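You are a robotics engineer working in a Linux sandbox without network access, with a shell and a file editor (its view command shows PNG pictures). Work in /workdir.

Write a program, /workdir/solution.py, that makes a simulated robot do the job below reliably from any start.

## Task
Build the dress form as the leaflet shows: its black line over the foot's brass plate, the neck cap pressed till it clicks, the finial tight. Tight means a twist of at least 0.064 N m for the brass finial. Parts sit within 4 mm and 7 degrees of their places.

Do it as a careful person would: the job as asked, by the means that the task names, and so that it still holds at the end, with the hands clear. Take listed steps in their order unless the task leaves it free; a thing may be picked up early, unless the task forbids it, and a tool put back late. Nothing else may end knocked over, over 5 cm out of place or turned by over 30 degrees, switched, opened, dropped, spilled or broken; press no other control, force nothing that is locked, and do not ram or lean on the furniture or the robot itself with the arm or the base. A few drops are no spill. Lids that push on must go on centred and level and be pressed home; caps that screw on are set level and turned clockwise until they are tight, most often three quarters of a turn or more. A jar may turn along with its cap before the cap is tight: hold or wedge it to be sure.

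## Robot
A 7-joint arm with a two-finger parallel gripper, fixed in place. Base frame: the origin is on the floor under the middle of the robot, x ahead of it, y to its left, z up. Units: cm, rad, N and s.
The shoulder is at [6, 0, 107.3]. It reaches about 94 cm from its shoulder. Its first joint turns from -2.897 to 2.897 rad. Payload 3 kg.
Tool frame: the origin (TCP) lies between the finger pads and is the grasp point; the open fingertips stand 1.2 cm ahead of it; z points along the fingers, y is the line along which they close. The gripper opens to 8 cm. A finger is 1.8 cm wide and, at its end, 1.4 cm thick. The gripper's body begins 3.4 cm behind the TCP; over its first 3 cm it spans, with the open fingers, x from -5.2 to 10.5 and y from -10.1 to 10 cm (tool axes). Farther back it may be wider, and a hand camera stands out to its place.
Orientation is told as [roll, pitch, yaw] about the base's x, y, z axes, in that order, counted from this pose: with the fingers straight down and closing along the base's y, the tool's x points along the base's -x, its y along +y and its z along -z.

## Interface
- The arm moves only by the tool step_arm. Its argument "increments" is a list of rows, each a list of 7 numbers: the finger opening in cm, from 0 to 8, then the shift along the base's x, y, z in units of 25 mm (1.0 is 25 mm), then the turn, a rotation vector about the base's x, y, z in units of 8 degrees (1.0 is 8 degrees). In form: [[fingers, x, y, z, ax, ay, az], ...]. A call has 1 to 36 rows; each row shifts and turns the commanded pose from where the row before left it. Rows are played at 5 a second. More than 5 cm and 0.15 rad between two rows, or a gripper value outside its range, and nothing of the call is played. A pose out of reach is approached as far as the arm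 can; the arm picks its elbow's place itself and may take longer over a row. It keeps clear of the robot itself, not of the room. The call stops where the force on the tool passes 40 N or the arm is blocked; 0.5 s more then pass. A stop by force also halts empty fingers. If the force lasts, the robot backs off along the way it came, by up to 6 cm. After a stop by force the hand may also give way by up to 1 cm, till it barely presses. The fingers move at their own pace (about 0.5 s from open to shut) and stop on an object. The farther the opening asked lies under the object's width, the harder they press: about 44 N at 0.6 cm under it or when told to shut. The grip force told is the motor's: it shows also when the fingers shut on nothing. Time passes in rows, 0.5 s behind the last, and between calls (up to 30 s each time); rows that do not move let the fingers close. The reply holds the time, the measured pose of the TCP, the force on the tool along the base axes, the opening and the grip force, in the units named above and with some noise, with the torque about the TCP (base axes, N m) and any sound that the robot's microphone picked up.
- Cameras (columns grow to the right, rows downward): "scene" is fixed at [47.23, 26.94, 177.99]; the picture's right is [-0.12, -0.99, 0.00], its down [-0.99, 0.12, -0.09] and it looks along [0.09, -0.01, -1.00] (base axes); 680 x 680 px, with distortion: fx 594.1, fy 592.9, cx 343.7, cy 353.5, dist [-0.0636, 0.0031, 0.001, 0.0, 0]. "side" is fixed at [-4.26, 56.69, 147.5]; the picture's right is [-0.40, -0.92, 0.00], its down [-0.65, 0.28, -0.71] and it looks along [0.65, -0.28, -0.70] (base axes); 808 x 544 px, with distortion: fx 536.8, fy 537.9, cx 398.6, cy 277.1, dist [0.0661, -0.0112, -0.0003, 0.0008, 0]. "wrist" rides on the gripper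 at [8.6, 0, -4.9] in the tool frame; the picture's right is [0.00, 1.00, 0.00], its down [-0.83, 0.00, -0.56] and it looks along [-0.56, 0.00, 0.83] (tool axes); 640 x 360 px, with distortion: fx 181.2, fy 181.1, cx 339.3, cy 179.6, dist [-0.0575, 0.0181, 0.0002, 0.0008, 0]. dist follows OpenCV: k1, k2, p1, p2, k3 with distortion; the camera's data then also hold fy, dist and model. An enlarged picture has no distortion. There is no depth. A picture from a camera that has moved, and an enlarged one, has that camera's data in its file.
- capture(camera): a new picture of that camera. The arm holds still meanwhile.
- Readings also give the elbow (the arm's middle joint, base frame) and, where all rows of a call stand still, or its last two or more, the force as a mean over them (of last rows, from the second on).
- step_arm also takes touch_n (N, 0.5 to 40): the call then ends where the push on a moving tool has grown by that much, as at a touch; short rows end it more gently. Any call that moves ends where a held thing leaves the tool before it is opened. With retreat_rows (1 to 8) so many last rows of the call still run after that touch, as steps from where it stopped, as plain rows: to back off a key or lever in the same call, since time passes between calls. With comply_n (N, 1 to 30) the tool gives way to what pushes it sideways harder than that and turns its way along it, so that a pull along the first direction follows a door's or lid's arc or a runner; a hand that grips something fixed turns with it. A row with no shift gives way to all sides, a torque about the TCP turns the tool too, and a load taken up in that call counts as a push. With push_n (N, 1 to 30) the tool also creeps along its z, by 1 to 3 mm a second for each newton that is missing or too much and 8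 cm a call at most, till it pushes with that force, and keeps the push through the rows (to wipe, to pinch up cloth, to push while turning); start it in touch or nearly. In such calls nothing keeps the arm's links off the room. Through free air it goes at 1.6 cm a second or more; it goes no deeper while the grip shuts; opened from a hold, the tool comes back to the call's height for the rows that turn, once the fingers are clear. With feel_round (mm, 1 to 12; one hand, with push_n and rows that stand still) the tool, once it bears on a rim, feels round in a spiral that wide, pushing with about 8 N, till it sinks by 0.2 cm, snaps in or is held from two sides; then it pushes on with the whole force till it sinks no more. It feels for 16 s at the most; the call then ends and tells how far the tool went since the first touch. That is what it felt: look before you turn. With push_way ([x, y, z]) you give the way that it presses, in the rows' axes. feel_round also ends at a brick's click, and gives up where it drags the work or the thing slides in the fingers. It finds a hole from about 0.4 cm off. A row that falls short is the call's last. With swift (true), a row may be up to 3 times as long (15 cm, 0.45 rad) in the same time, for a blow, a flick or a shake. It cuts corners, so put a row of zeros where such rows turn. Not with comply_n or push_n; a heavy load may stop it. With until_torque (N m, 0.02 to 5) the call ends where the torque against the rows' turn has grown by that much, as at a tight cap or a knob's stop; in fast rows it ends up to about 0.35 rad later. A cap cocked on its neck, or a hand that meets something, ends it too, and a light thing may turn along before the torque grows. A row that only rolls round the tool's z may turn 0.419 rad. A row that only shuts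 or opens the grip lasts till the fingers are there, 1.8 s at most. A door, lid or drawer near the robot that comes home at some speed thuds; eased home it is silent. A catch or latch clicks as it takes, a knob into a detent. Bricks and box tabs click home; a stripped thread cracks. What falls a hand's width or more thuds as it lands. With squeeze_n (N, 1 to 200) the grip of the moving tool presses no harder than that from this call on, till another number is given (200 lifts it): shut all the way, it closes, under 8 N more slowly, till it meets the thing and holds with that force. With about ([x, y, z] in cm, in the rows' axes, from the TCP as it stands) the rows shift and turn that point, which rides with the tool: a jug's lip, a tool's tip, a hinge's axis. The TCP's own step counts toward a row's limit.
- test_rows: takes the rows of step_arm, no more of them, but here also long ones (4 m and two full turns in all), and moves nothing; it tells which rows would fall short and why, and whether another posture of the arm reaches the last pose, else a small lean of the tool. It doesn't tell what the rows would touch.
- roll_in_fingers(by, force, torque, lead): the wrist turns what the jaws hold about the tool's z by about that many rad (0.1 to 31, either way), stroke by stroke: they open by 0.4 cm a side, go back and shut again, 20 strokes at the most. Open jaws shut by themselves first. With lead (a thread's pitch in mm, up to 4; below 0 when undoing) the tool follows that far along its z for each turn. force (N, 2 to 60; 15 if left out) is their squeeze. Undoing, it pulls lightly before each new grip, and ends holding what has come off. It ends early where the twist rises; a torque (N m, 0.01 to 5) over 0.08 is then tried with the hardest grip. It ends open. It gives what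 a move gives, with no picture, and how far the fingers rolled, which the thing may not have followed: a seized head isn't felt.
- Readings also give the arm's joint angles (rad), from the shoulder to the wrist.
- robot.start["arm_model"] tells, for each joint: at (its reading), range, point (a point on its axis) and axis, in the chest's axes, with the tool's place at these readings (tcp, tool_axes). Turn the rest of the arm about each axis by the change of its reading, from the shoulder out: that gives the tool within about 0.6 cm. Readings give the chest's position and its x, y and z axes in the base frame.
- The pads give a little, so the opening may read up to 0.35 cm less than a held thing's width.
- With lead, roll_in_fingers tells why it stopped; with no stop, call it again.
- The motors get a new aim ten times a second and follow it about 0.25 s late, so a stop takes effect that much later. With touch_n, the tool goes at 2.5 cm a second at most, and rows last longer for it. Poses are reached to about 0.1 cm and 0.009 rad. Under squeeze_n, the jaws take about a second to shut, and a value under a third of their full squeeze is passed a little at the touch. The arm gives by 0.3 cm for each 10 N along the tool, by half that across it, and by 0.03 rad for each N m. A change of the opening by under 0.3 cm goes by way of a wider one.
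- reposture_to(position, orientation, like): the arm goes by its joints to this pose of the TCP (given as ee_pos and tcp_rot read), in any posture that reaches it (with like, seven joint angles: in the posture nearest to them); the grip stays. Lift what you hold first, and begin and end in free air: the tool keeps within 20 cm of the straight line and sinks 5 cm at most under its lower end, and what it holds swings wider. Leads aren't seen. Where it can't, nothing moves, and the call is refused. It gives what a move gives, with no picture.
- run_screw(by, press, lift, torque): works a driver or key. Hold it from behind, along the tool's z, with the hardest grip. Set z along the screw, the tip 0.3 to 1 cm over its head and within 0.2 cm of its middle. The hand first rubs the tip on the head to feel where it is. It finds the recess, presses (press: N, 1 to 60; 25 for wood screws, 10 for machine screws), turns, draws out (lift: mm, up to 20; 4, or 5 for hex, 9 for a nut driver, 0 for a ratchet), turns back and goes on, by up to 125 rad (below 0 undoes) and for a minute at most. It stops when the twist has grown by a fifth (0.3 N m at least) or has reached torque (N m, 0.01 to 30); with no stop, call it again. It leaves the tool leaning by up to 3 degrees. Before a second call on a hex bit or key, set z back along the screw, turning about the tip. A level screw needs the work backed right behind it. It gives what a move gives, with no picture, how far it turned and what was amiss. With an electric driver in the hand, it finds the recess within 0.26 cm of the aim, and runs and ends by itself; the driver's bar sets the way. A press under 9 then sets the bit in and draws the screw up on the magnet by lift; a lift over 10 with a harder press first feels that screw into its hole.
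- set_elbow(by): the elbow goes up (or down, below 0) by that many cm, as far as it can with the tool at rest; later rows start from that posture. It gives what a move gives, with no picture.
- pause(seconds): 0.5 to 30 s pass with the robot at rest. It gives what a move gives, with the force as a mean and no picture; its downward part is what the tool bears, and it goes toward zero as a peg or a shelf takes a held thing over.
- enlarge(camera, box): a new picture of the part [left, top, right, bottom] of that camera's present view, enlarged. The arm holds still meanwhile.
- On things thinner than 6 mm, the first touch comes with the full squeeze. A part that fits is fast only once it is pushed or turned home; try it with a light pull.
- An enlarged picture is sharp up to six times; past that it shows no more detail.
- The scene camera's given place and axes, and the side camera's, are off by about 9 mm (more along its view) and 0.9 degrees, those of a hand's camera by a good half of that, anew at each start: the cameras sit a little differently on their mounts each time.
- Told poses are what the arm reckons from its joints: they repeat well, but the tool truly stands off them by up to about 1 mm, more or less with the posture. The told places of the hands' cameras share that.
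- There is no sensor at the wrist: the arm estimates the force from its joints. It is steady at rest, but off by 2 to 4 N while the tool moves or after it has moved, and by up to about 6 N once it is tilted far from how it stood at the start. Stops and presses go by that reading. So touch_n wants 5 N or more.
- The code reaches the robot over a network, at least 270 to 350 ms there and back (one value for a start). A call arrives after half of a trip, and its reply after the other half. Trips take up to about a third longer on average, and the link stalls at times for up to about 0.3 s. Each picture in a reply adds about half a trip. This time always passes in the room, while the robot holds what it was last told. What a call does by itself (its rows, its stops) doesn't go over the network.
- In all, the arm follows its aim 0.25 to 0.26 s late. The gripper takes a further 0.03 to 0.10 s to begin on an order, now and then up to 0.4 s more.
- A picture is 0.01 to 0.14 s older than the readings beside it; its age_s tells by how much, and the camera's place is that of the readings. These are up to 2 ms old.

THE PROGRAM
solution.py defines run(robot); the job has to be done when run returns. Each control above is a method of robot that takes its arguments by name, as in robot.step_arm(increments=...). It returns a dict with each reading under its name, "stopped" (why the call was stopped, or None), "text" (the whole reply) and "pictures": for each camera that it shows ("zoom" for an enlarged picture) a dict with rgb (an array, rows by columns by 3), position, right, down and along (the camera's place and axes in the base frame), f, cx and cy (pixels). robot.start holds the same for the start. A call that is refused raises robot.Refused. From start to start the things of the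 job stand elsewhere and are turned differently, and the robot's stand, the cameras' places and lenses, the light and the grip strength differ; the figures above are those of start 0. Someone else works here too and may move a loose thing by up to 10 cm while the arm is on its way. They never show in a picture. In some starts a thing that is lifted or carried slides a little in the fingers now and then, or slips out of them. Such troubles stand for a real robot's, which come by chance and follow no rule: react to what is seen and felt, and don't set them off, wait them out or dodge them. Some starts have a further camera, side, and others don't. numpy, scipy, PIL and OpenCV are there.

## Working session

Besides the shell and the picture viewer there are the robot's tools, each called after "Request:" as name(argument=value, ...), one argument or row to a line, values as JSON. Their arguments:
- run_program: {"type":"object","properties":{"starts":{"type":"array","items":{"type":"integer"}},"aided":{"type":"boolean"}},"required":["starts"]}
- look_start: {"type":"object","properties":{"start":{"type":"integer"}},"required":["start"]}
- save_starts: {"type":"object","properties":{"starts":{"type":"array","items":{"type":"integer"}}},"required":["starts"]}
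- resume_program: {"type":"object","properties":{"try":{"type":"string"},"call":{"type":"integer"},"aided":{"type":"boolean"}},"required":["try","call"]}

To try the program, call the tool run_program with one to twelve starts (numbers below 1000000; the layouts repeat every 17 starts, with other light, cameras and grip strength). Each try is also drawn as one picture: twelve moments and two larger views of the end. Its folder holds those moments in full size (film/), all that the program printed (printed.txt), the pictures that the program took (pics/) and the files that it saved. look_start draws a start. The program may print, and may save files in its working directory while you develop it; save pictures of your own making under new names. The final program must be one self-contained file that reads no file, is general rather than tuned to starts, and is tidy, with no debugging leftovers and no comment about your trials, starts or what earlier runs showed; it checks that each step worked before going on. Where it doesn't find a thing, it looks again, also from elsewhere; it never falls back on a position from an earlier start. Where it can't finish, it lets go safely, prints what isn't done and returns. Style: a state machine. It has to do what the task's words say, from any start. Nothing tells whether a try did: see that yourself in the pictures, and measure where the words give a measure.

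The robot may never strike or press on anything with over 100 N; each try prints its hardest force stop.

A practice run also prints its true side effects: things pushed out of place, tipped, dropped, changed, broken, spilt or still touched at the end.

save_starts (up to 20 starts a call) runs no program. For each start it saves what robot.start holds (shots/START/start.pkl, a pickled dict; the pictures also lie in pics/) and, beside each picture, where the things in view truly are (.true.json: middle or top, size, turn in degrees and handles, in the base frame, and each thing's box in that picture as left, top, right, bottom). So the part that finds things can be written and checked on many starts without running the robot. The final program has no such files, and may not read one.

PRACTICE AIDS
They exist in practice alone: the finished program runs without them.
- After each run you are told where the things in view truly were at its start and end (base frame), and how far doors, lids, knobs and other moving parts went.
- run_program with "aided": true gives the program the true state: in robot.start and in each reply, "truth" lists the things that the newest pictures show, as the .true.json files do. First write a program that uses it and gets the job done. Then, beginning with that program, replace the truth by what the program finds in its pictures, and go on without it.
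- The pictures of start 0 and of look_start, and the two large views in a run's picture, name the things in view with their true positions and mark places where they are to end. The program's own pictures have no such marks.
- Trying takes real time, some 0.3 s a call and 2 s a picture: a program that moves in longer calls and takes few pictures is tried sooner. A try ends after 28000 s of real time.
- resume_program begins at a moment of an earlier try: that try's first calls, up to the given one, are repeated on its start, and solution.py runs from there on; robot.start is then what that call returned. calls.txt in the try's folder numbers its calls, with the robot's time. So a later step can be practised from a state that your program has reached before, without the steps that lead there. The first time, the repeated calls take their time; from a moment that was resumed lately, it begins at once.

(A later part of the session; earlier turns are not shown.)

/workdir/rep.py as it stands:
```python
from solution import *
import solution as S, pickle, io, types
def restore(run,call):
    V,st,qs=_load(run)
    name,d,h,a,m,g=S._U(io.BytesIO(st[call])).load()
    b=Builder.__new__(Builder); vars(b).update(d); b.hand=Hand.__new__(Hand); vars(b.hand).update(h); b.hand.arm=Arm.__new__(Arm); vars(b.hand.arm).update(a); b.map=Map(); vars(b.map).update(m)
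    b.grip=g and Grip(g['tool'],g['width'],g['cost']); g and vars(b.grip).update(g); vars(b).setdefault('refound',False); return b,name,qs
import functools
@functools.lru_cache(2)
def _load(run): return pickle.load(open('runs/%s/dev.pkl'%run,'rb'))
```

```bash
cd /workdir && cat src/e_find.py; sed -n 290,305p src/h_states.py
```

```text
# ---------------------------------------------------------------- finding things

CONVINCING, PLAUSIBLE = 0.68, 0.45


def edge_field(view, middle, half, zoom):
    """The edges in a square of the picture, resized: complex numbers of their strength and doubled direction."""
    shrunk = cv2.GaussianBlur(view.tones, (0, 0), 0.4 / zoom) if zoom < 0.7 else view.tones
    matrix = np.hstack([zoom * np.eye(2), (half - zoom * middle)[:, None]])
    tones = cv2.warpAffine(shrunk, matrix, (2 * half + 1, 2 * half + 1), borderMode=cv2.BORDER_REPLICATE)
    slopes = (cv2.Sobel(tones, cv2.CV_32F, 1, 0) + 1j * cv2.Sobel(tones, cv2.CV_32F, 0, 1)) / 8
    doubled = (slopes ** 2).sum(axis=-1)
    size, angle = np.sqrt(np.abs(doubled)), np.angle(doubled) / 2
    rows, columns = np.indices(size.shape, np.float32)
    beside = [cv2.remap(size, columns + k * np.cos(angle), rows + k * np.sin(angle), cv2.INTER_LINEAR) for k in (-1, 1, -3, 3)]
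    sharp = np.maximum(size - np.minimum(*beside[2:]), 0) * (size >= np.maximum(*beside[:2]))
    field = doubled / (size ** 2 + 1e-12) * sharp ** 2 / (sharp ** 2 + View.FAINT ** 2)
    return cv2.GaussianBlur(np.dstack([field.real, field.imag]).astype(np.float32), (0, 0), 1.3) * 3.2


def slide(shape, frames, view, reach):
    """Shifts each pose level, by up to reach, to where its outline best meets the picture's edges.

    Gives the scores and the shifted poses, the best first.
    """
    middles = [apply(frame, shape.middle) for frame in frames]
    centre = np.mean(middles, axis=0)
    zoom = min((20 + 4 * shape.radius) / (shape.radius * view.scale(centre)), 1.0)
    steps = int(reach * view.scale(centre) * zoom) + 1
    half = int(1.5 * shape.radius * view.scale(centre) * zoom) + steps + 4
    field = edge_field(view, view.project(centre), half, zoom)
    windows = np.lib.stride_tricks.sliding_window_view(field, (2 * steps + 1,) * 2, (0, 1))
    result = []
    for frame, middle in zip(frames, middles):
        _, pixels, across, _ = view.outline(shape, frame, 3 / zoom)
        at = np.clip(np.round((pixels - view.project(centre)) * zoom).astype(int) + half - steps, 0, len(windows) - 1)
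        doubled = np.float32([across[:, 0] ** 2 - across[:, 1] ** 2, 2 * across[:, 0] * across[:, 1]]).T
        scores = np.tensordot(doubled, windows[at[:, 1], at[:, 0]], 2) / (len(at) + 10)
        row, column = np.unravel_index(scores.argmax(), scores.shape)
        place = view.ground(view.project(middle) + (np.array([column, row]) - steps) / zoom, middle[2])
        result.append((scores.max(), shifted(frame, place - middle)))
    return sorted(result, key=lambda item: -item[0])


def leanings(thing, frame):
    """The pose leant to all sides, as on the edge of a board."""
    middle = apply(frame, thing.shape.middle)
    angles = np.array((10, 21) if thing.shape.radius > 2 else (14, 28)) * DEG
    return [twisted(frame, np.r_[0, 0, 0, angle * heading(way)], middle) for angle in angles for way in np.arange(8) * np.pi / 4]


def settle_on(thing, frames, views, reach):
    """The best fit that grows from these guesses, with its support."""
    best = [frame for _, frame in slide(thing.shape, frames, views[0], reach)[:3]]
    leant = slide(thing.shape, [lean for frame in best[:2] for lean in leanings(thing, frame)], views[0], 0.8)
    fits = [fit(thing.shape, frame, views, [0.5, 0.5, 0.5, 0.1, 0.1, 0.2], 0.3) for frame in best + [f for _, f in leant[:3]]]
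    return max(((support(thing.shape, frame, views).mean(), frame) for frame in fits), key=lambda item: item[0])


class Overview:
    """Enlarged pictures of one camera, joined into a view straight down on the table around middle."""
    PER_CM, COARSE = 14, 0.5

    def __init__(self, pictures, middle, reach, camera):
        size, eye = 2 * self.PER_CM * reach, camera[:3, 3]
        down = pose(eye, np.column_stack([-EY, -EX, -EZ]))
        f = self.PER_CM * (eye[2] - TABLE)
        cx, cy = size / 2 - self.PER_CM * (middle - eye) @ down[:3, :2]
        rays = camera[:3, :3].T @ down[:3, :3] @ np.linalg.inv([[f, 0, cx], [0, f, cy], [0, 0, 1]])
        total = np.zeros((size, size, 4), np.float32)
        for picture in pictures:
            rows, columns = picture["rgb"].shape[:2]
            weight = np.outer(np.hanning(rows), np.hanning(columns)).astype(np.float32)[..., None]
            lens = np.array([[picture["f"], 0, picture["cx"]], [0, picture["f"], picture["cy"]], [0, 0, 1]])
            total += cv2.warpPerspective(np.dstack([picture["rgb"] * weight, weight]), lens @ rays, (size, size),
                                         flags=cv2.INTER_LINEAR | cv2.WARP_INVERSE_MAP)
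        rgb = (total[..., :3] / np.maximum(total[..., 3:], 1e-12)).astype(np.uint8)
        self.view = View({"rgb": rgb, "f": f, "cx": cx, "cy": cy}, down)
        half = int(size * self.COARSE / 2)
        self.field = cv2.split(edge_field(self.view, np.full(2, size / 2), half, self.COARSE))
        tones = cv2.resize(self.view.tones, self.field[0].shape, interpolation=cv2.INTER_AREA)
        inner = tones[half // 3:-half // 3:4, half // 3:-half // 3:4].reshape(-1, 3)
        wood = (inner[:, 2] > 0.25) & (inner[:, 1] < 0.5)
        self.table = np.median(inner[wood] if wood.any() else inner, axis=0)
        self.tones = tones - self.table
        self.unclaimed, self.on_boards = np.ones_like(self.field[0]), np.zeros_like(self.field[0])

    def likeness(self, thing, tones):
        spread = np.float32([0.3, 0.07, 0.1]) + 0.15 * np.abs(thing.colour)
        return 1 / (1 + (((tones - thing.colour) / spread) ** 2).sum(axis=-1) / 2)

    def tint(self, thing, frame):
        """How well the colour where the thing would be matches the thing's."""
        points = apply(frame, thing.shape.middle + 0.8 * (thing.shape.cloud - thing.shape.middle))
        tones = self.view.sample(self.view.tones, self.view.project(points)[None])[0]
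        return self.likeness(thing, np.median(tones, axis=0) - self.table)

    def paint(self, mask, shape, frame, value):
        pixels = self.view.project(apply(frame, shape.cloud)) * self.COARSE
        cv2.fillConvexPoly(mask, cv2.convexHull(pixels.astype(np.int32)), value)

    def cross_out(self, shape, frame):
        """Nothing else is sought where this shape shows."""
        self.paint(self.unclaimed, shape, frame, 0)

    def shows(self, thing, frame):
        return settle_on(thing, [frame], [self.view], 1.0)[0] > (PLAUSIBLE + CONVINCING) / 2

    def outlined(self, thing, rot):
        """For each place, how well its edges meet the thing's outline from straight above, at the best yaw."""
        shape = HOLDER.shape if thing is POST_IN_HOLDER else thing.shape
        half = int(1.3 * shape.radius * self.PER_CM * self.COARSE) + 3
        _, pixels, across, _ = self.view.outline(shape, thing.resting(rot, self.view.eye, TABLE), 2 / self.COARSE)
        offsets, across = (pixels - self.view.centre) * self.COARSE @ [1, 1j], across @ [1, 1j]
        score = 0
        for spin in np.exp(1j * thing.yaws(rot)):
            kernel = np.zeros((2 * half + 1,) * 2, complex)
            at = np.round(offsets * spin) + half * (1 + 1j)
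            np.add.at(kernel, (at.imag.astype(int), at.real.astype(int)), (across * spin) ** 2 / len(at))
            score = np.maximum(score, cv2.filter2D(self.field[0], -1, kernel.real) + cv2.filter2D(self.field[1], -1, kernel.imag))
        return score

    def spots(self, thing, orientations, count):
        """Pixels with much of the thing's colour within an outline like its own, the likeliest first."""
        width = thing.shape.width * self.PER_CM * self.COARSE
        coloured = cv2.blur(self.likeness(thing, self.tones), (int(0.8 * width) | 1,) * 2)
        score = np.max([self.outlined(thing, rot) for rot in orientations], axis=0) * np.sqrt(coloured) * self.unclaimed
        if thing is POST_IN_HOLDER:
            score *= cv2.erode(self.on_boards, np.ones((int(width),) * 2)) + 0.2
        for _ in range(count):
            peak = cv2.minMaxLoc(score)[3]
            cv2.circle(score, peak, int(width / 2 + 1.5 * self.PER_CM * self.COARSE), 0, -1)
            yield np.array(peak) / self.COARSE

    def guesses(self, thing, orientations, count):
        """Poses of the thing in these orientations, with their scores, up to the first convincing one."""
        levels = [thing.resting(rot, (0, 0), TABLE + BOARD_TOP / 2) for rot in orientations]
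        for pixel in self.spots(thing, orientations, count):
            spot = self.view.ground(pixel, TABLE + thing.shape.width / 2)
            frames = [upright([spot[0], spot[1], 0], yaw) @ level for level in levels for yaw in thing.yaws(level)]
            score, frame = settle_on(thing, frames, [self.view], 3.0)
            score *= self.tint(thing, frame) ** 0.1 * (0.85 if is_down(frame) else 1)
            yield score, thing, frame
            if score > CONVINCING:
                return

    def locate(self, things):
        """The poses of those of the things that show, sought upright first; no two get the same place."""
        guesses, found = [], {}
        for lying, count, enough in ((False, 5, CONVINCING), (False, 14, CONVINCING), (True, 5, PLAUSIBLE)):
            for thing in things:
                if thing not in found and (thing.lying() or not lying):
                    guesses += self.guesses(thing, thing.lying() if lying else [np.eye(3)], count)
            for score, thing, frame in sorted(guesses, key=lambda guess: -guess[0]):
                pixel = np.clip(self.view.project(apply(frame, thing.shape.middle)) * self.COARSE, 0, len(self.tones) - 1)
                if score > enough and thing not in found and self.unclaimed[int(pixel[1]), int(pixel[0])]:
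                    found[thing] = frame
                    self.cross_out(thing.shape, frame)
        return found

    def boards(self):
        frames = []
        for pixel in self.spots(BOARDS[0], [np.eye(3)], 6):
            guesses = [upright(self.view.ground(pixel, TABLE), yaw) for yaw in BOARDS[0].yaws(np.eye(3))]
            frame = slide(BOARDS[0].shape, guesses, self.view, 3.0)[0][1]
            frame = fit(BOARDS[0].shape, frame, [self.view], [2, 2, 0.01, 0.001, 0.001, 0.1], 0.6)
            if support(BOARDS[0].shape, frame, [self.view], 0.2)[0] > 0.4:
                self.paint(self.on_boards, BOARDS[0].shape, frame, 1)
                frames.append(frame)
            if len(frames) == len(BOARDS):
                break
        return dict(zip(BOARDS, frames))

    def leaflet(self):
        """The leaflet covers what is white and near print; it faces the robot, more or less."""
        span = int(7 * self.PER_CM * self.COARSE)
        white = (self.tones[..., 0] > -0.25) & (self.tones[..., 2] < -0.2)
        ink = np.hypot(*self.field) * (cv2.blur(np.float32(white), (span // 2,) * 2) > 0.5)
        printed = cv2.blur(np.float32(white), (span // 4,) * 2) * np.minimum(cv2.blur(ink, (span, span)) / 0.14, 1) ** 2
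        printed = np.pad(printed[1:-1, 1:-1], 1)
        peak = cv2.minMaxLoc(cv2.blur(ink * printed, (5 * span,) * 2, borderType=cv2.BORDER_CONSTANT))[3]
        spot = self.view.ground(np.array(peak) / self.COARSE, TABLE + 12)
        face = np.array([(x, 0, z) for x in np.arange(-25, 26, 2.5) for z in np.arange(-18.75, 19, 2.5)])
        weights = np.where(LEAFLET.shape.solids[0].contains(face, -0.01), 1.0, -1.0)
        shifts = np.array([(x, y, 0) for x in range(-20, 21, 2) for y in range(-20, 21, 2)])
        guesses = []
        for yaw in azimuth_of(spot) + np.arange(-135, -44, 3) * DEG:
            frame = LEAFLET.resting(turn(yaw * EZ) @ LEAFLET_LEAN, spot, TABLE)
            scores = self.view.sample(printed, self.view.project(apply(frame, face) + shifts[:, None]) * self.COARSE) @ weights
            guesses.append((scores.max(), shifted(frame, shifts[scores.argmax()])))
        frames = [frame for _, frame in sorted(guesses, key=lambda guess: -guess[0])[:10]]
        frame = slide(LEAFLET.shape, frames, self.view, 5)[0][1]
        frame = fit(LEAFLET.shape, frame, [self.view], [1, 1, 1, 0.02, 0.02, 0.02], 0.6)
        return {LEAFLET: frame} if support(LEAFLET.shape, frame, [self.view], 0.3)[0] > 0.6 else {}


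def line_shows(thing, frame, view):
    """From 1 where a section's black line shows where this pose puts it, to -1 where it should and does not."""
    heights = np.linspace(0.3, thing.line[-1, 2] - 0.3, 16)
    points = apply(frame, np.column_stack([0 * heights, np.interp(heights, thing.line[:, 2], thing.line[:, 1]), heights]))
    facing = unit(view.eye - points) @ -frame[:3, 1] > 0.2
    shown = facing & view.shows(view.project(points)) & ~view.hidden(points, thing.shape, frame)
    if shown.sum() < 4:
        return 0.0
    across = points[shown, None] + np.linspace(-0.6, 0.6, 25)[:, None] * frame[:3, 0]
    profile = np.median(view.sample(view.tones, view.project(across))[..., 0], axis=0)
    darkness = min(profile[:6].max(), profile[-6:].max()) - np.convolve(profile, np.ones(3) / 3, "same")[8:17].min()
    return np.clip((darkness - 0.27) / 0.15, -1, 1)


def rightway(thing, frame, views):
    """A section's pose, or the same turned front to back, as its black line tells; and how clearly it tells."""
    other = twisted(frame, np.r_[0, 0, 0, np.pi * frame[:3, 2]], apply(frame, (thing.shape.low + thing.shape.high) / 2))
    frames = [frame, fit(thing.shape, other, views, [0.5, 0.5, 0.3, 0.05, 0.05, 0.1], 0.3)]
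    merits = [sum(line_shows(thing, f, view) for view in views) + 3 * support(thing.shape, f, views).mean() for f in frames]
    return frames[int(np.argmax(merits))], abs(merits[0] - merits[1])


def recognise(thing, rough, views, reach):
    """The thing's pose in close views, within reach of a rough one, with its support."""
    middle = apply(rough, thing.shape.middle)
    frames = [twisted(rough, np.r_[0, 0, 0, spin * rough[:3, 2]], middle) for spin in thing.yaws(np.eye(3))]
    results = [settle_on(thing, frames, views, reach)]
    usual = itertools.product([np.eye(3)] + thing.lying(), (0, BOARD_TOP))
    rare = [(np.eye(3), BOARD_TOP + HOLDER.shape.high[2])] + [(rot, BOARD_TOP / 2) for rot in thing.propped()]
    for rests, doubt in ((usual, is_down(results[0][1])), (rare, False)):
        if middle[2] < TABLE + 8 and (doubt or max(score for score, _ in results) < CONVINCING):
            for rot, height in rests:
                frames = [thing.resting(turn(yaw * EZ) @ rot, middle, TABLE + height) for yaw in thing.yaws(rot)]
                results.append(settle_on(thing, frames, views, reach))
                if rests is rare and results[-1][0] > CONVINCING + 0.1:
                    break
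    return max(results, key=lambda item: item[0] - 0.04 * is_down(item[1]))


def in_hand(thing, expected, view):
    """A held thing's pose in the tool's frame, with its support. It can only have slid between the pads."""
    def refined(frame, error):
        frame = fit(thing.shape, frame, [view], [0.15, 0.03, 0.2, 0.012, 0.04, 0.03], error, view.tool)
        return support(thing.shape, frame, [view])[0], inverse(view.tool) @ frame

    results = [refined(view.tool @ expected, 0.15)]
    if results[0][0] < CONVINCING:
        frames = [view.tool @ pose((x, 0, z), turn(pitch * DEG * EY)) @ expected for x, z, pitch in itertools.product(
            (-0.5, 0, 0.5), (-0.4, 0, 0.4, 0.8, 1.2), (-36, -27, -18, -9, 0, 9, 18, 27, 36))]
        frames.sort(key=lambda frame: -support(thing.shape, frame, [view], 0.15)[0])
        results += [(score - 0.03, held) for score, held in (refined(frame, 0.25) for frame in frames[:5])]
    return max(results, key=lambda item: item[0])


def plate_side(frame, views):
    """The foot's yaw that puts its brass plate where the views show most brass."""
    yaws = np.arange(0, 360, 2) * DEG
    face = [(x, y, z) for x in np.linspace(-1.4, 1.4, 9) for y, z in ((-3.55, 1.6), (-3.55, 2.05), (-3.45, 2.21))]
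    points = np.array([apply(upright(frame[:3, 3], yaw), face) for yaw in yaws])
    brass = []
    for view in views:
        facing = unit(view.eye - frame[:3, 3]) @ np.array([heading(yaw - 90 * DEG) for yaw in yaws]).T > -0.1
        top = view.sample(view.tones, view.project(apply(frame, [[(x, y, 2.36) for x in (-2, 2) for y in (-2, 2)]])))
        yellow = view.sample(view.tones, view.project(points))[..., 2] - np.median(top[..., 2])
        brass.append(facing * yellow.clip(0, 0.6).mean(axis=1))
    return yaws[np.sum(brass, axis=0).argmax()]


def plate_turn(frame, views):
    """How far the foot is turned from this pose, as most views have it when each is free to shift it."""
    turns = []
    for view in views:
        fits = [fit(FOOT.shape, frame @ upright((0, 0, 0), spin * DEG), [view], [0.3, 0.3, 0.3, 0.002, 0.002, 0.2], 0.4)
                for spin in (-10, 0, 10)]
        turns.append(wrap(yaw_of(max(fits, key=lambda found: support(FOOT.shape, found, [view])[0])) - yaw_of(frame)))
    return np.median(turns)


def find_form(parts, foot, views):
    """Where these parts of the form stand together, as the foot's pose that would put them there, with its support."""
    shape = Shape([Loft(solid.rings + [part.seat, 0, 0, 0], sharp=(), power=solid.power)
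                   for part in parts for solid in part.shape.solids if solid.skin is not None])
    frames = [twisted(foot, np.r_[0, 0, 0, lean * DEG * heading(way * DEG)], foot[:3, 3])
              for lean in (3, 8, 13) for way in range(0, 360, 30)]
    fits = [fit(shape, frame, views, [1, 1, 0.3, 0.1, 0.1, 0.05], 0.8)
            for view in views for _, frame in slide(shape, frames, view, 10)[:3]]
    return max(((support(shape, frame, views, 0.12).mean(), frame) for frame in fits), key=lambda item: item[0])


def turned_in_form(part, places, views):
    """The pose of a part in the finished form, which may have turned about the form's axis."""
    covers = [view.covers for view in views]
    for view in views:
        view.covers = view.covers + [(other.shape, places[other]) for other in PARTS if other is not part]
    frames = [places[part] @ upright((0, 0, 0), spin * DEG) for spin in range(-28, 29, 2)]
    frame = max(frames, key=lambda frame: support(part.shape, frame, views, 0.1, due=0.01).mean())
    frame = fit(part.shape, frame, views, [0.1, 0.1, 0.03, 0.005, 0.005, 0.1], 0.15)
    for view, before in zip(views, covers):
        view.covers = before
    return frame
            boards = overview.boards()
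            register.update(boards if len(boards) >= sum(board in self.map for board in BOARDS) else {})
        missing = [thing for thing in [FOOT, *PARTS] if thing not in self.map]
        ruled_out = [(self.part, frame) for frame in self.false_finds]
        for thing, frame in [*self.map.places(FOOT, HOLDER, *BOARDS).items(), *ruled_out]:
            frame = self.map.as_seen(frame) if from_scene else frame
            if from_scene and thing in PARTS and thing not in [self.part, *self.built] and not overview.shows(thing, frame):
                missing.append(thing)
            else:
                overview.cross_out(thing.shape, frame)
        with_holder = HOLDER not in self.map and self.searches <= 3
        found = overview.locate([POST_IN_HOLDER if thing is POST and with_holder else thing
                                 for thing in missing if from_scene or thing is self.part])
        if POST_IN_HOLDER in found:
            found[POST] = found.pop(POST_IN_HOLDER)
        if POST in found and not self.haunts[POST]:
```

```bash
cd /workdir && cmp solution.py core.py && grep -c "" solution.py && grep -n "truth\|open(\|pickle\|DROPS\|_RESUME" solution.py; python -m pyflakes solution.py 2>/dev/null; cp solution.py final_040.py
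```

```text
1998
1320:    def open(self, width):
1650:        self.hand.open(self.grip.opening)
1969:        self.hand.open(max(self.hand.opening, self.grip.opening if self.grip else 0))
```

Request:
run_program(
  starts=[700,701,702,703,704,705,706,707,708,709,710,711],
  aided=false,
)

```text
start 700: the program ran to its end; ended at 3920 s after 1075 calls; force stops 0; side effects: none; picture: runs/040_start700/film.png
truly, at the start (base frame, cm): dress form foot middle [52.2, 20.2, 75.2], turned -42.0 degrees; pin cushion middle [47.7, 39.9, 75.7], turned -115.0 degrees; turned post middle [40.1, 34.4, 79.6], turned -45.0 degrees; oval plate middle [15.7, 42.7, 76.2], turned -56.0 degrees; hip section middle [83.2, -0.1, 78.2], turned 37.0 degrees; waist section middle [29.3, 40.1, 78.1], turned 2.0 degrees; bust section middle [72.0, 8.5, 77.9], turned 40.0 degrees; shoulder section middle [33.3, 59.0, 78.1], turned -95.0 degrees; neck cap middle [56.9, 10.7, 75.6], turned -108.0 degrees; brass finial middle [58.2, -10.7, 75.4], turned 176.0 degrees
truly, at the end (base frame, cm): dress form foot middle [52.2, 20.2, 75.2], turned -42.0 degrees; pin cushion middle [52.4, 20.3, 77.3], turned 83.0 degrees; turned post middle [52.2, 20.2, 79.5], turned 134.0 degrees; oval plate middle [52.2, 20.2, 84.0], turned 130.0 degrees; hip section middle [52.4, 20.4, 86.9], turned -50.0 degrees; waist section middle [52.3, 20.3, 91.6], turned -52.0 degrees; bust section middle [51.9, 20.0, 96.0], turned -54.0 degrees; shoulder section middle [52.1, 20.2, 100.4], turned -57.0 degrees; neck cap middle [52.2, 20.3, 104.2], turned 179.0 degrees; brass finial middle [52.2, 20.3, 106.4], turned -116.0 degrees
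hip section, grasp: it is no longer where it was measured
hip section, inspect: it is not where it was thought to be
finial, inspect: it is not where it was thought to be
finial, inspect: it is not where it was thought to be
finial, inspect: it is not where it was thought to be
finial, inspect: it is not where it was thought to be
neck cap, inspect: it is not where it was thought to be
Not done: the finial, the check of the black line over the brass plate

start 701: the program ran to its end; ended at 885 s after 391 calls; force stops 0; side effects: none; picture: runs/040_start701/film.png
truly, at the start (base frame, cm): dress form foot middle [30.2, 52.9, 75.2], turned -65.0 degrees; pin cushion middle [12.5, 56.5, 75.7], turned 152.0 degrees; turned post middle [11.9, 63.8, 79.6], turned -46.0 degrees; oval plate middle [-5.6, 54.5, 75.4], turned -51.0 degrees; hip section middle [52.4, 28.3, 78.2], turned 60.0 degrees; waist section middle [2.2, 61.2, 78.1], turned 50.0 degrees; bust section middle [47.7, 16.0, 77.9], turned 178.0 degrees; shoulder section middle [15.8, 83.7, 77.8], turned 178.0 degrees; neck cap middle [58.9, 47.1, 75.1], turned -14.0 degrees; brass finial middle [26.0, 38.6, 75.4], turned 167.0 degrees; dress form parts board middle [46.0, 29.8, 74.4], turned -46.0 degrees
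truly, at the end (base frame, cm): dress form foot middle [30.2, 52.9, 75.2], turned -65.0 degrees; pin cushion middle [30.2, 53.0, 77.3], turned 117.0 degrees; turned post middle [30.2, 52.9, 79.5], turned -65.0 degrees; oval plate middle [30.2, 52.9, 84.0], turned -64.0 degrees; hip section middle [30.4, 53.0, 86.9], turned -66.0 degrees; waist section middle [30.3, 52.9, 91.6], turned -68.0 degrees; bust section middle [29.9, 52.8, 96.0], turned -68.0 degrees; shoulder section middle [30.1, 52.9, 100.4], turned -66.0 degrees; neck cap middle [30.3, 53.0, 104.0], turned -80.0 degrees; brass finial middle [30.3, 53.0, 105.7], turned 175.0 degrees
The dress form is built.

start 702: the program ran to its end; ended at 1165 s after 536 calls; force stops 0; side effects: none; picture: runs/040_start702/film.png
truly, at the start (base frame, cm): dress form foot middle [51.1, 41.1, 75.2], turned 160.0 degrees; pin cushion middle [42.6, 26.7, 74.9], turned 156.0 degrees; turned post middle [33.0, 48.6, 79.6], turned -45.0 degrees; oval plate middle [25.3, 31.7, 75.9], turned 129.0 degrees; hip section middle [82.9, 20.0, 78.1], turned 2.0 degrees; waist section middle [7.2, 52.9, 78.0], turned 63.0 degrees; bust section middle [55.7, 17.8, 77.9], turned 161.0 degrees; shoulder section middle [35.4, 64.9, 78.1], turned 145.0 degrees; neck cap middle [58.4, -3.9, 75.1], turned 64.0 degrees; brass finial middle [35.5, 23.8, 75.4], turned -73.0 degrees; dress form parts board middle [63.5, 16.4, 74.4], turned -40.0 degrees; dress form parts board middle [27.4, 54.2, 75.2], turned -45.0 degrees; dress form leaflet middle [66.9, 53.2, 87.3], turned -43.0 degrees
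truly, at the end (base frame, cm): dress form foot middle [51.1, 41.1, 75.2], turned 160.0 degrees; pin cushion middle [51.2, 41.1, 77.3], turned 16.0 degrees; turned post middle [51.1, 41.1, 79.5], turned 160.0 degrees; oval plate middle [51.1, 41.1, 84.0], turned 160.0 degrees; hip section middle [51.1, 40.9, 86.9], turned 160.0 degrees; waist section middle [51.1, 41.0, 91.6], turned 159.0 degrees; bust section middle [51.3, 41.4, 96.0], turned 160.0 degrees; shoulder section middle [51.2, 41.1, 100.4], turned 161.0 degrees; neck cap middle [51.2, 41.0, 104.0], turned 75.0 degrees; brass finial middle [51.2, 41.0, 105.7], turned -62.0 degrees
hip section, carry: the arm was stopped: stopped in row 8: the held thing left the tool; the commanded pose is now the measured one
waist section, carry: the arm was stopped: stopped in row 8: the held thing left the tool; the commanded pose is now the measured one
bust section, carry: the arm was stopped: stopped in row 8: the held thing left the tool; the commanded pose is now the measured one
The dress form is built.

start 703: the program ran to its end; ended at 1015 s after 454 calls; force stops 0; side effects: none; picture: runs/040_start703/film.png
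truly, at the start (base frame, cm): dress form foot middle [58.5, 36.3, 75.2], turned 59.0 degrees; pin cushion middle [40.7, 59.7, 75.7], turned 1.0 degrees; turned post middle [43.6, 45.0, 79.6], turned -45.0 degrees; oval plate middle [34.7, 34.0, 76.2], turned 165.0 degrees; hip section middle [58.5, 5.8, 77.8], turned -36.0 degrees; waist section middle [48.5, 52.9, 78.1], turned 56.0 degrees; bust section middle [45.4, 19.8, 77.1], turned 11.0 degrees; shoulder section middle [42.2, 70.6, 77.7], turned -43.0 degrees; neck cap middle [84.8, 4.1, 75.9], turned 155.0 degrees; brass finial middle [74.8, 31.9, 76.2], turned -123.0 degrees; dress form parts board middle [38.0, 50.7, 75.2], turned -45.0 degrees; dress form leaflet middle [76.7, 50.5, 87.3], turned -46.0 degrees
truly, at the end (base frame, cm): dress form foot middle [58.5, 36.3, 75.2], turned 59.0 degrees; pin cushion middle [58.5, 36.4, 77.3], turned 74.0 degrees; turned post middle [58.5, 36.3, 79.5], turned -119.0 degrees; oval plate middle [58.5, 36.3, 84.0], turned -120.0 degrees; hip section middle [58.3, 36.4, 86.9], turned 58.0 degrees; waist section middle [58.4, 36.4, 91.6], turned 58.0 degrees; bust section middle [58.8, 36.2, 96.0], turned 60.0 degrees; shoulder section middle [58.5, 36.3, 100.4], turned 60.0 degrees; neck cap middle [58.4, 36.3, 104.0], turned 4.0 degrees; brass finial middle [58.4, 36.3, 105.7], turned 134.0 degrees
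finial, grasp: it is no longer where it was measured
finial, inspect: it is not where it was thought to be
The dress form is built.

start 704: the program ran to its end; ended at 1010 s after 436 calls; force stops 0; side effects: none; picture: runs/040_start704/film.png
truly, at the start (base frame, cm): dress form foot middle [63.1, 30.3, 75.2], turned 158.0 degrees; pin cushion middle [37.5, 24.9, 74.9], turned 14.0 degrees; turned post middle [47.2, 41.5, 79.6], turned -45.0 degrees; oval plate middle [23.8, 49.6, 76.2], turned 28.0 degrees; hip section middle [82.7, 17.9, 78.2], turned -3.0 degrees; waist section middle [55.8, 43.7, 78.1], turned 139.0 degrees; bust section middle [79.0, 1.3, 77.9], turned -70.0 degrees; shoulder section middle [34.4, 41.3, 78.1], turned -168.0 degrees; neck cap middle [56.0, 15.3, 75.1], turned -58.0 degrees; brass finial middle [66.8, 1.8, 76.2], turned -135.0 degrees
truly, at the end (base frame, cm): dress form foot middle [63.1, 30.3, 75.2], turned 158.0 degrees; pin cushion middle [63.1, 30.4, 77.3], turned -52.0 degrees; turned post middle [63.1, 30.3, 79.5], turned 159.0 degrees; oval plate middle [63.1, 30.3, 84.0], turned 158.0 degrees; hip section middle [63.0, 30.1, 86.9], turned 158.0 degrees; waist section middle [63.1, 30.3, 91.6], turned 156.0 degrees; bust section middle [63.3, 30.7, 96.0], turned 158.0 degrees; shoulder section middle [63.2, 30.4, 100.4], turned 160.0 degrees; neck cap middle [63.1, 30.3, 104.0], turned 116.0 degrees; brass finial middle [63.1, 30.3, 105.7], turned -126.0 degrees
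The dress form is built.

start 705: the program ran to its end; ended at 952 s after 435 calls; force stops 0; side effects: none; picture: runs/040_start705/film.png
truly, at the start (base frame, cm): dress form foot middle [41.2, 40.7, 75.2], turned -36.0 degrees; pin cushion middle [27.6, 60.7, 75.7], turned -102.0 degrees; turned post middle [36.6, 59.2, 79.6], turned -45.0 degrees; oval plate middle [10.9, 63.4, 76.2], turned 174.0 degrees; hip section middle [81.8, 18.8, 78.0], turned -123.0 degrees; waist section middle [22.2, 70.0, 78.1], turned 83.0 degrees; bust section middle [61.3, 24.4, 77.9], turned 83.0 degrees; shoulder section middle [43.9, 67.5, 78.1], turned 131.0 degrees; neck cap middle [55.3, 52.5, 75.1], turned 39.0 degrees; brass finial middle [70.5, 40.0, 76.2], turned -1.0 degrees; dress form parts board middle [67.0, 25.0, 74.4], turned -36.0 degrees
truly, at the end (base frame, cm): dress form foot middle [41.2, 40.8, 75.2], turned -36.0 degrees; pin cushion middle [41.3, 40.8, 77.3], turned -168.0 degrees; turned post middle [41.2, 40.7, 79.5], turned 144.0 degrees; oval plate middle [41.3, 40.8, 84.0], turned -35.0 degrees; hip section middle [41.4, 41.0, 86.9], turned -35.0 degrees; waist section middle [41.3, 40.9, 91.6], turned -35.0 degrees; bust section middle [41.1, 40.6, 96.0], turned -35.0 degrees; shoulder section middle [41.3, 40.8, 100.4], turned -35.0 degrees; neck cap middle [41.3, 40.9, 104.0], turned -12.0 degrees; brass finial middle [41.3, 40.9, 105.7], turned 23.0 degrees
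The dress form is built.

start 706: the program ran to its end; ended at 1078 s after 483 calls; force stops 1, the hardest at 40 N; side effects: none; picture: runs/040_start706/film.png
truly, at the start (base frame, cm): dress form foot middle [50.8, 26.7, 75.2], turned 55.0 degrees; pin cushion middle [53.0, 50.9, 75.7], turned -59.0 degrees; turned post middle [43.2, 45.3, 79.6], turned -47.0 degrees; oval plate middle [33.9, 51.1, 76.2], turned 121.0 degrees; hip section middle [87.2, 12.3, 78.2], turned 99.0 degrees; waist section middle [29.2, 64.7, 77.9], turned 105.0 degrees; bust section middle [65.6, 21.6, 77.9], turned -46.0 degrees; shoulder section middle [18.8, 50.2, 78.1], turned -80.0 degrees; neck cap middle [64.5, -2.0, 75.7], turned -160.0 degrees; brass finial middle [76.4, -3.2, 76.2], turned -31.0 degrees; dress form parts board middle [37.8, 51.2, 75.2], turned -47.0 degrees; dress form leaflet middle [75.3, 52.1, 87.3], turned -47.0 degrees
truly, at the end (base frame, cm): dress form foot middle [50.8, 26.7, 75.2], turned 55.0 degrees; pin cushion middle [50.8, 26.6, 77.3], turned 86.0 degrees; turned post middle [50.8, 26.7, 79.5], turned 55.0 degrees; oval plate middle [50.8, 26.6, 84.0], turned 55.0 degrees; hip section middle [50.6, 26.8, 86.9], turned 55.0 degrees; waist section middle [50.8, 26.7, 91.6], turned 53.0 degrees; bust section middle [51.1, 26.5, 96.0], turned 54.0 degrees; shoulder section middle [50.9, 26.7, 100.4], turned 54.0 degrees; neck cap middle [50.8, 26.8, 104.0], turned 175.0 degrees; brass finial middle [50.8, 26.8, 105.7], turned 144.0 degrees
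pin cushion, grasp: it is no longer where it was measured
pin cushion, inspect: it is not where it was thought to be
The dress form is built.

start 707: the program ran to its end; ended at 689 s after 250 calls; force stops 0; side effects: none; picture: runs/040_start707/film.png
truly, at the start (base frame, cm): dress form foot middle [50.5, 40.8, 75.2], turned -72.0 degrees; pin cushion middle [16.4, 64.5, 75.6], turned 102.0 degrees; turned post middle [33.0, 48.6, 79.6], turned -45.0 degrees; oval plate middle [39.4, 69.3, 75.4], turned 146.0 degrees; hip section middle [79.3, 17.6, 78.2], turned -51.0 degrees; waist section middle [25.1, 40.9, 78.1], turned -96.0 degrees; bust section middle [43.3, 23.8, 77.1], turned -136.0 degrees; shoulder section middle [25.4, 72.0, 78.1], turned 69.0 degrees; neck cap middle [60.8, 0.4, 75.9], turned -91.0 degrees; brass finial middle [63.2, 28.5, 76.2], turned -6.0 degrees; dress form parts board middle [27.4, 54.2, 75.2], turned -45.0 degrees
truly, at the end (base frame, cm): dress form foot middle [50.5, 40.8, 75.2], turned -72.0 degrees; pin cushion middle [50.5, 40.9, 77.3], turned -1.0 degrees; turned post middle [50.5, 40.8, 79.5], turned -72.0 degrees; oval plate middle [41.2, 80.9, 75.4], turned 142.0 degrees; hip section middle [79.3, 17.6, 78.2], turned -51.0 degrees; waist section middle [25.1, 40.9, 78.1], turned -96.0 degrees; bust section middle [43.3, 23.8, 77.1], turned -136.0 degrees; shoulder section middle [25.4, 72.0, 78.1], turned 69.0 degrees; neck cap middle [60.8, 0.4, 75.9], turned -91.0 degrees; brass finial middle [63.2, 28.5, 76.2], turned -6.0 degrees
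oval plate, grasp: it is no longer where it was measured
oval plate, inspect: it is not where it was thought to be
Not done: the oval plate, the hip section, the waist section, the bust section, the shoulder section, the neck cap, the finial, the check of the black line over the brass plate

start 708: the program ran to its end; ended at 924 s after 407 calls; force stops 0; side effects: none; picture: runs/040_start708/film.png
truly, at the start (base frame, cm): dress form foot middle [57.7, 28.1, 75.2], turned 155.0 degrees; pin cushion middle [44.5, 59.0, 75.7], turned -44.0 degrees; turned post middle [47.2, 41.5, 79.6], turned -45.0 degrees; oval plate middle [27.8, 47.6, 76.2], turned 158.0 degrees; hip section middle [74.8, 19.8, 78.2], turned 99.0 degrees; waist section middle [34.6, 62.2, 77.9], turned -110.0 degrees; bust section middle [45.9, 18.5, 77.1], turned 132.0 degrees; shoulder section middle [51.3, 49.4, 78.1], turned -21.0 degrees; neck cap middle [73.3, 8.6, 75.9], turned 23.0 degrees; brass finial middle [56.3, 8.7, 75.4], turned 31.0 degrees
truly, at the end (base frame, cm): dress form foot middle [57.7, 28.1, 75.2], turned 155.0 degrees; pin cushion middle [57.8, 28.1, 77.3], turned 52.0 degrees; turned post middle [57.7, 28.1, 79.5], turned -23.0 degrees; oval plate middle [57.7, 28.1, 84.0], turned 156.0 degrees; hip section middle [57.5, 27.9, 86.9], turned 156.0 degrees; waist section middle [57.6, 28.0, 91.6], turned 156.0 degrees; bust section middle [57.7, 28.4, 96.0], turned 156.0 degrees; shoulder section middle [57.6, 28.1, 100.4], turned 156.0 degrees; neck cap middle [57.5, 28.0, 104.0], turned 16.0 degrees; brass finial middle [57.5, 28.0, 105.7], turned 23.0 degrees
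The dress form is built.

start 709: the program ran to its end; ended at 986 s after 416 calls; force stops 0; side effects: none; picture: runs/040_start709/film.png
truly, at the start (base frame, cm): dress form foot middle [58.3, 29.3, 75.2], turned -85.0 degrees; pin cushion middle [53.5, 3.8, 75.3], turned -158.0 degrees; turned post middle [43.6, 38.0, 79.6], turned -45.0 degrees; oval plate middle [24.1, 32.6, 75.9], turned 160.0 degrees; hip section middle [82.6, -1.6, 78.2], turned -18.0 degrees; waist section middle [32.0, 38.4, 78.1], turned -50.0 degrees; bust section middle [74.7, 20.3, 77.9], turned 147.0 degrees; shoulder section middle [50.7, 59.8, 77.3], turned -162.0 degrees; neck cap middle [42.2, 19.1, 75.1], turned -64.0 degrees; brass finial middle [50.4, 12.9, 75.4], turned -122.0 degrees; dress form parts board middle [38.0, 43.6, 75.2], turned -45.0 degrees
truly, at the end (base frame, cm): dress form foot middle [58.3, 29.3, 75.2], turned -85.0 degrees; pin cushion middle [58.4, 29.3, 77.3], turned -150.0 degrees; turned post middle [58.3, 29.3, 79.5], turned -85.0 degrees; oval plate middle [58.3, 29.2, 84.0], turned 94.0 degrees; hip section middle [58.5, 29.2, 86.9], turned -86.0 degrees; waist section middle [58.4, 29.2, 91.6], turned -87.0 degrees; bust section middle [58.0, 29.2, 96.0], turned -86.0 degrees; shoulder section middle [58.2, 29.2, 100.4], turned -85.0 degrees; neck cap middle [58.4, 29.2, 104.0], turned 115.0 degrees; brass finial middle [58.4, 29.2, 105.7], turned 136.0 degrees
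bust section, seat: it did not go onto its seat
The dress form is built.

start 710: the program ran to its end; ended at 1076 s after 509 calls; force stops 0; side effects: none; picture: runs/040_start710/film.png
truly, at the start (base frame, cm): dress form foot middle [39.8, 22.4, 75.2], turned 173.0 degrees; pin cushion middle [22.9, 28.9, 75.4], turned -153.0 degrees; turned post middle [33.0, 41.5, 79.6], turned -45.0 degrees; oval plate middle [10.4, 51.4, 76.2], turned 53.0 degrees; hip section middle [63.0, 23.4, 78.2], turned 49.0 degrees; waist section middle [31.0, 51.1, 78.1], turned 169.0 degrees; bust section middle [47.4, 36.0, 77.1], turned 123.0 degrees; shoulder section middle [38.3, 63.8, 77.3], turned -151.0 degrees; neck cap middle [75.9, 11.1, 75.9], turned 84.0 degrees; brass finial middle [89.0, 12.3, 75.4], turned 160.0 degrees; dress form parts board middle [27.4, 47.2, 75.2], turned -45.0 degrees
truly, at the end (base frame, cm): dress form foot middle [39.8, 22.4, 75.2], turned 173.0 degrees; pin cushion middle [39.8, 22.3, 77.3], turned -159.0 degrees; turned post middle [39.8, 22.3, 79.5], turned -7.0 degrees; oval plate middle [39.7, 22.3, 84.0], turned 175.0 degrees; hip section middle [39.7, 22.1, 86.9], turned 175.0 degrees; waist section middle [39.7, 22.2, 91.6], turned 175.0 degrees; bust section middle [39.7, 22.6, 96.0], turned 175.0 degrees; shoulder section middle [39.7, 22.3, 100.4], turned 174.0 degrees; neck cap middle [39.6, 22.2, 104.2], turned 64.0 degrees; brass finial middle [39.6, 22.2, 105.8], turned 66.0 degrees
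oval plate, grasp: it is no longer where it was measured
oval plate, inspect: it is not where it was thought to be
The dress form is built.

start 711: the program ran to its end; ended at 895 s after 395 calls; force stops 0; side effects: none; picture: runs/040_start711/film.png
truly, at the start (base frame, cm): dress form foot middle [59.6, 41.0, 75.2], turned -112.0 degrees; pin cushion middle [34.0, 45.9, 75.7], turned -154.0 degrees; turned post middle [43.8, 52.0, 79.6], turned -39.0 degrees; oval plate middle [48.5, 33.2, 75.4], turned -34.0 degrees; hip section middle [64.2, 9.2, 78.1], turned -143.0 degrees; waist section middle [37.8, 75.1, 78.1], turned -30.0 degrees; bust section middle [69.5, 30.3, 77.9], turned 137.0 degrees; shoulder section middle [44.8, 64.4, 78.1], turned -144.0 degrees; neck cap middle [77.5, 10.4, 75.9], turned -77.0 degrees; brass finial middle [49.8, 22.5, 75.4], turned 31.0 degrees
truly, at the end (base frame, cm): dress form foot middle [59.6, 41.0, 75.2], turned -112.0 degrees; pin cushion middle [59.6, 40.9, 77.3], turned 93.0 degrees; turned post middle [59.6, 41.0, 79.5], turned -113.0 degrees; oval plate middle [59.6, 41.0, 84.0], turned -112.0 degrees; hip section middle [59.8, 41.0, 86.9], turned -111.0 degrees; waist section middle [59.7, 41.1, 91.6], turned -112.0 degrees; bust section middle [59.3, 41.3, 96.0], turned -111.0 degrees; shoulder section middle [59.5, 41.2, 100.4], turned -111.0 degrees; neck cap middle [59.6, 41.2, 104.0], turned -39.0 degrees; brass finial middle [59.6, 41.2, 105.7], turned -95.0 degrees
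The dress form is built.
```

View /workdir/runs/040_start700/film.png

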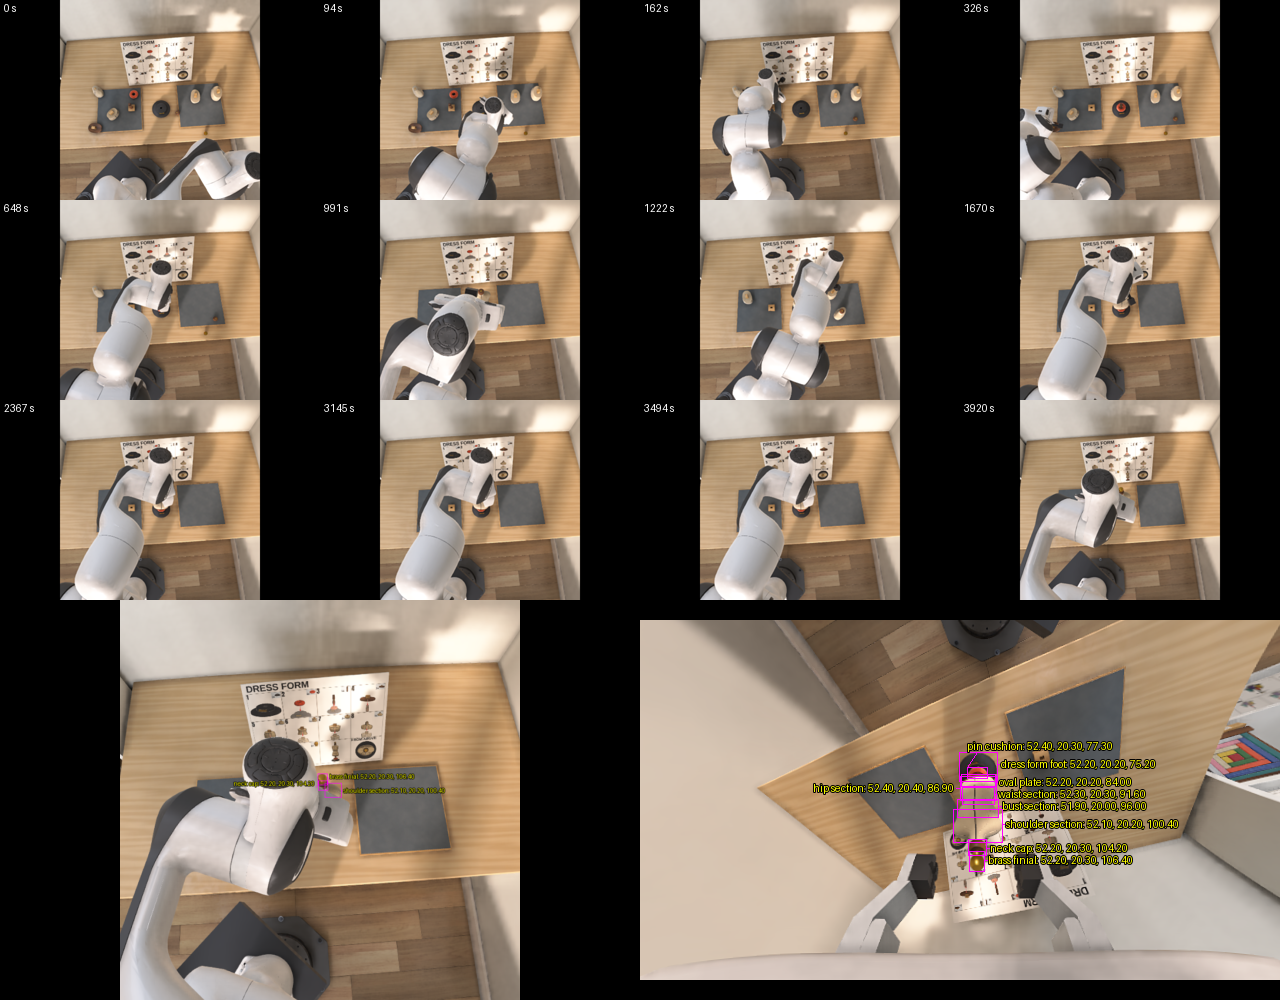

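```bash
cd /workdir; grep -n "roll_in\|push_n" runs/040_start700/calls.txt | cut -c1-220 | tail -70; wc -l runs/040_start700/calls.txt; ls runs/040_start700/pics | wc -l; cat vw.py
```

```text
861:861 1702.1 s roll_in_fingers
863:863 1735.3 s roll_in_fingers
865:865 1768.0 s roll_in_fingers
867:867 1800.6 s roll_in_fingers
869:869 1833.2 s roll_in_fingers
871:871 1866.0 s roll_in_fingers
873:873 1898.7 s roll_in_fingers
875:875 1931.6 s roll_in_fingers
890:890 1986.7 s roll_in_fingers
892:892 2019.3 s roll_in_fingers
894:894 2052.0 s roll_in_fingers
896:896 2084.6 s roll_in_fingers
898:898 2117.2 s roll_in_fingers
900:900 2149.9 s roll_in_fingers
902:902 2182.8 s roll_in_fingers
904:904 2216.0 s roll_in_fingers
917:917 2268.5 s roll_in_fingers
919:919 2301.4 s roll_in_fingers
921:921 2334.0 s roll_in_fingers
923:923 2366.7 s roll_in_fingers
925:925 2399.4 s roll_in_fingers
927:927 2432.0 s roll_in_fingers
929:929 2464.8 s roll_in_fingers
931:931 2497.4 s roll_in_fingers
944:944 2550.4 s roll_in_fingers
946:946 2582.9 s roll_in_fingers
948:948 2616.0 s roll_in_fingers
950:950 2648.6 s roll_in_fingers
952:952 2681.2 s roll_in_fingers
954:954 2713.9 s roll_in_fingers
956:956 2746.8 s roll_in_fingers
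958:958 2779.8 s roll_in_fingers
971:971 2831.9 s roll_in_fingers
973:973 2864.4 s roll_in_fingers
975:975 2897.0 s roll_in_fingers
977:977 2929.6 s roll_in_fingers
979:979 2962.2 s roll_in_fingers
981:981 2994.8 s roll_in_fingers
983:983 3027.4 s roll_in_fingers
985:985 3060.0 s roll_in_fingers
998:998 3112.2 s roll_in_fingers
1000:1000 3144.9 s roll_in_fingers
1002:1002 3177.5 s roll_in_fingers
1004:1004 3210.2 s roll_in_fingers
1006:1006 3242.9 s roll_in_fingers
1008:1008 3275.7 s roll_in_fingers
1010:1010 3308.3 s roll_in_fingers
1012:1012 3341.0 s roll_in_fingers
1027:1027 3395.9 s roll_in_fingers
1029:1029 3428.6 s roll_in_fingers
1031:1031 3461.2 s roll_in_fingers
1033:1033 3493.8 s roll_in_fingers
1035:1035 3526.4 s roll_in_fingers
1037:1037 3559.2 s roll_in_fingers
1039:1039 3591.8 s roll_in_fingers
1041:1041 3624.4 s roll_in_fingers
1056:1056 3678.8 s roll_in_fingers
1058:1058 3711.7 s roll_in_fingers
1060:1060 3744.6 s roll_in_fingers
1062:1062 3777.5 s roll_in_fingers
1064:1064 3810.4 s roll_in_fingers
1066:1066 3844.1 s roll_in_fingers
1068:1068 3876.9 s roll_in_fingers
1070:1070 3909.6 s roll_in_fingers
1075 runs/040_start700/calls.txt
480
from rep import *
import sys
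def view_of(v):
    rgb=cv2.imdecode(v['jpg'],1)[:,:,::-1]
    w=View(dict(rgb=np.ascontiguousarray(rgb),f=v['f'],cx=v['centre'][0],cy=v['centre'][1]),v['camera'],v['tool'])
    w.covers=[(S._ALL[c[0]].shape if isinstance(c[0],int) else Shape([Block(*b) for b in c]),f) for c,f in v['covers']]
    return w
if __name__=='__main__':
    V=pickle.load(open('runs/%s/dev.pkl'%sys.argv[1],'rb'))[0]; a,z=int(sys.argv[2]),int(sys.argv[3]); ims=[]
    for v in V:
        if a<=v['call']<=z:
            w=view_of(v); im=cv2.imdecode(v['jpg'],1); t=S._ALL[v['thing']]
            for p in w.outline(t.shape,v['frame'])[1]: cv2.circle(im,tuple(int(x) for x in p),1,(0,255,0),-1)
            s=min(480/im.shape[1],320/im.shape[0]); im=cv2.resize(im,None,fx=s,fy=s); c=np.zeros((320,480,3),np.uint8); c[:im.shape[0],:im.shape[1]]=im
            cv2.putText(c,'%d %s %s'%(v['call'],v['tag'],t.name),(4,14),0,0.5,(0,0,255),1); ims.append(c)
    ims=ims[:9]; ims+=[0*ims[0]]*(-len(ims)%3)
    cv2.imwrite('v/vw.png',np.vstack([np.hstack(ims[i:i+3]) for i in range(0,len(ims),3)]))
```

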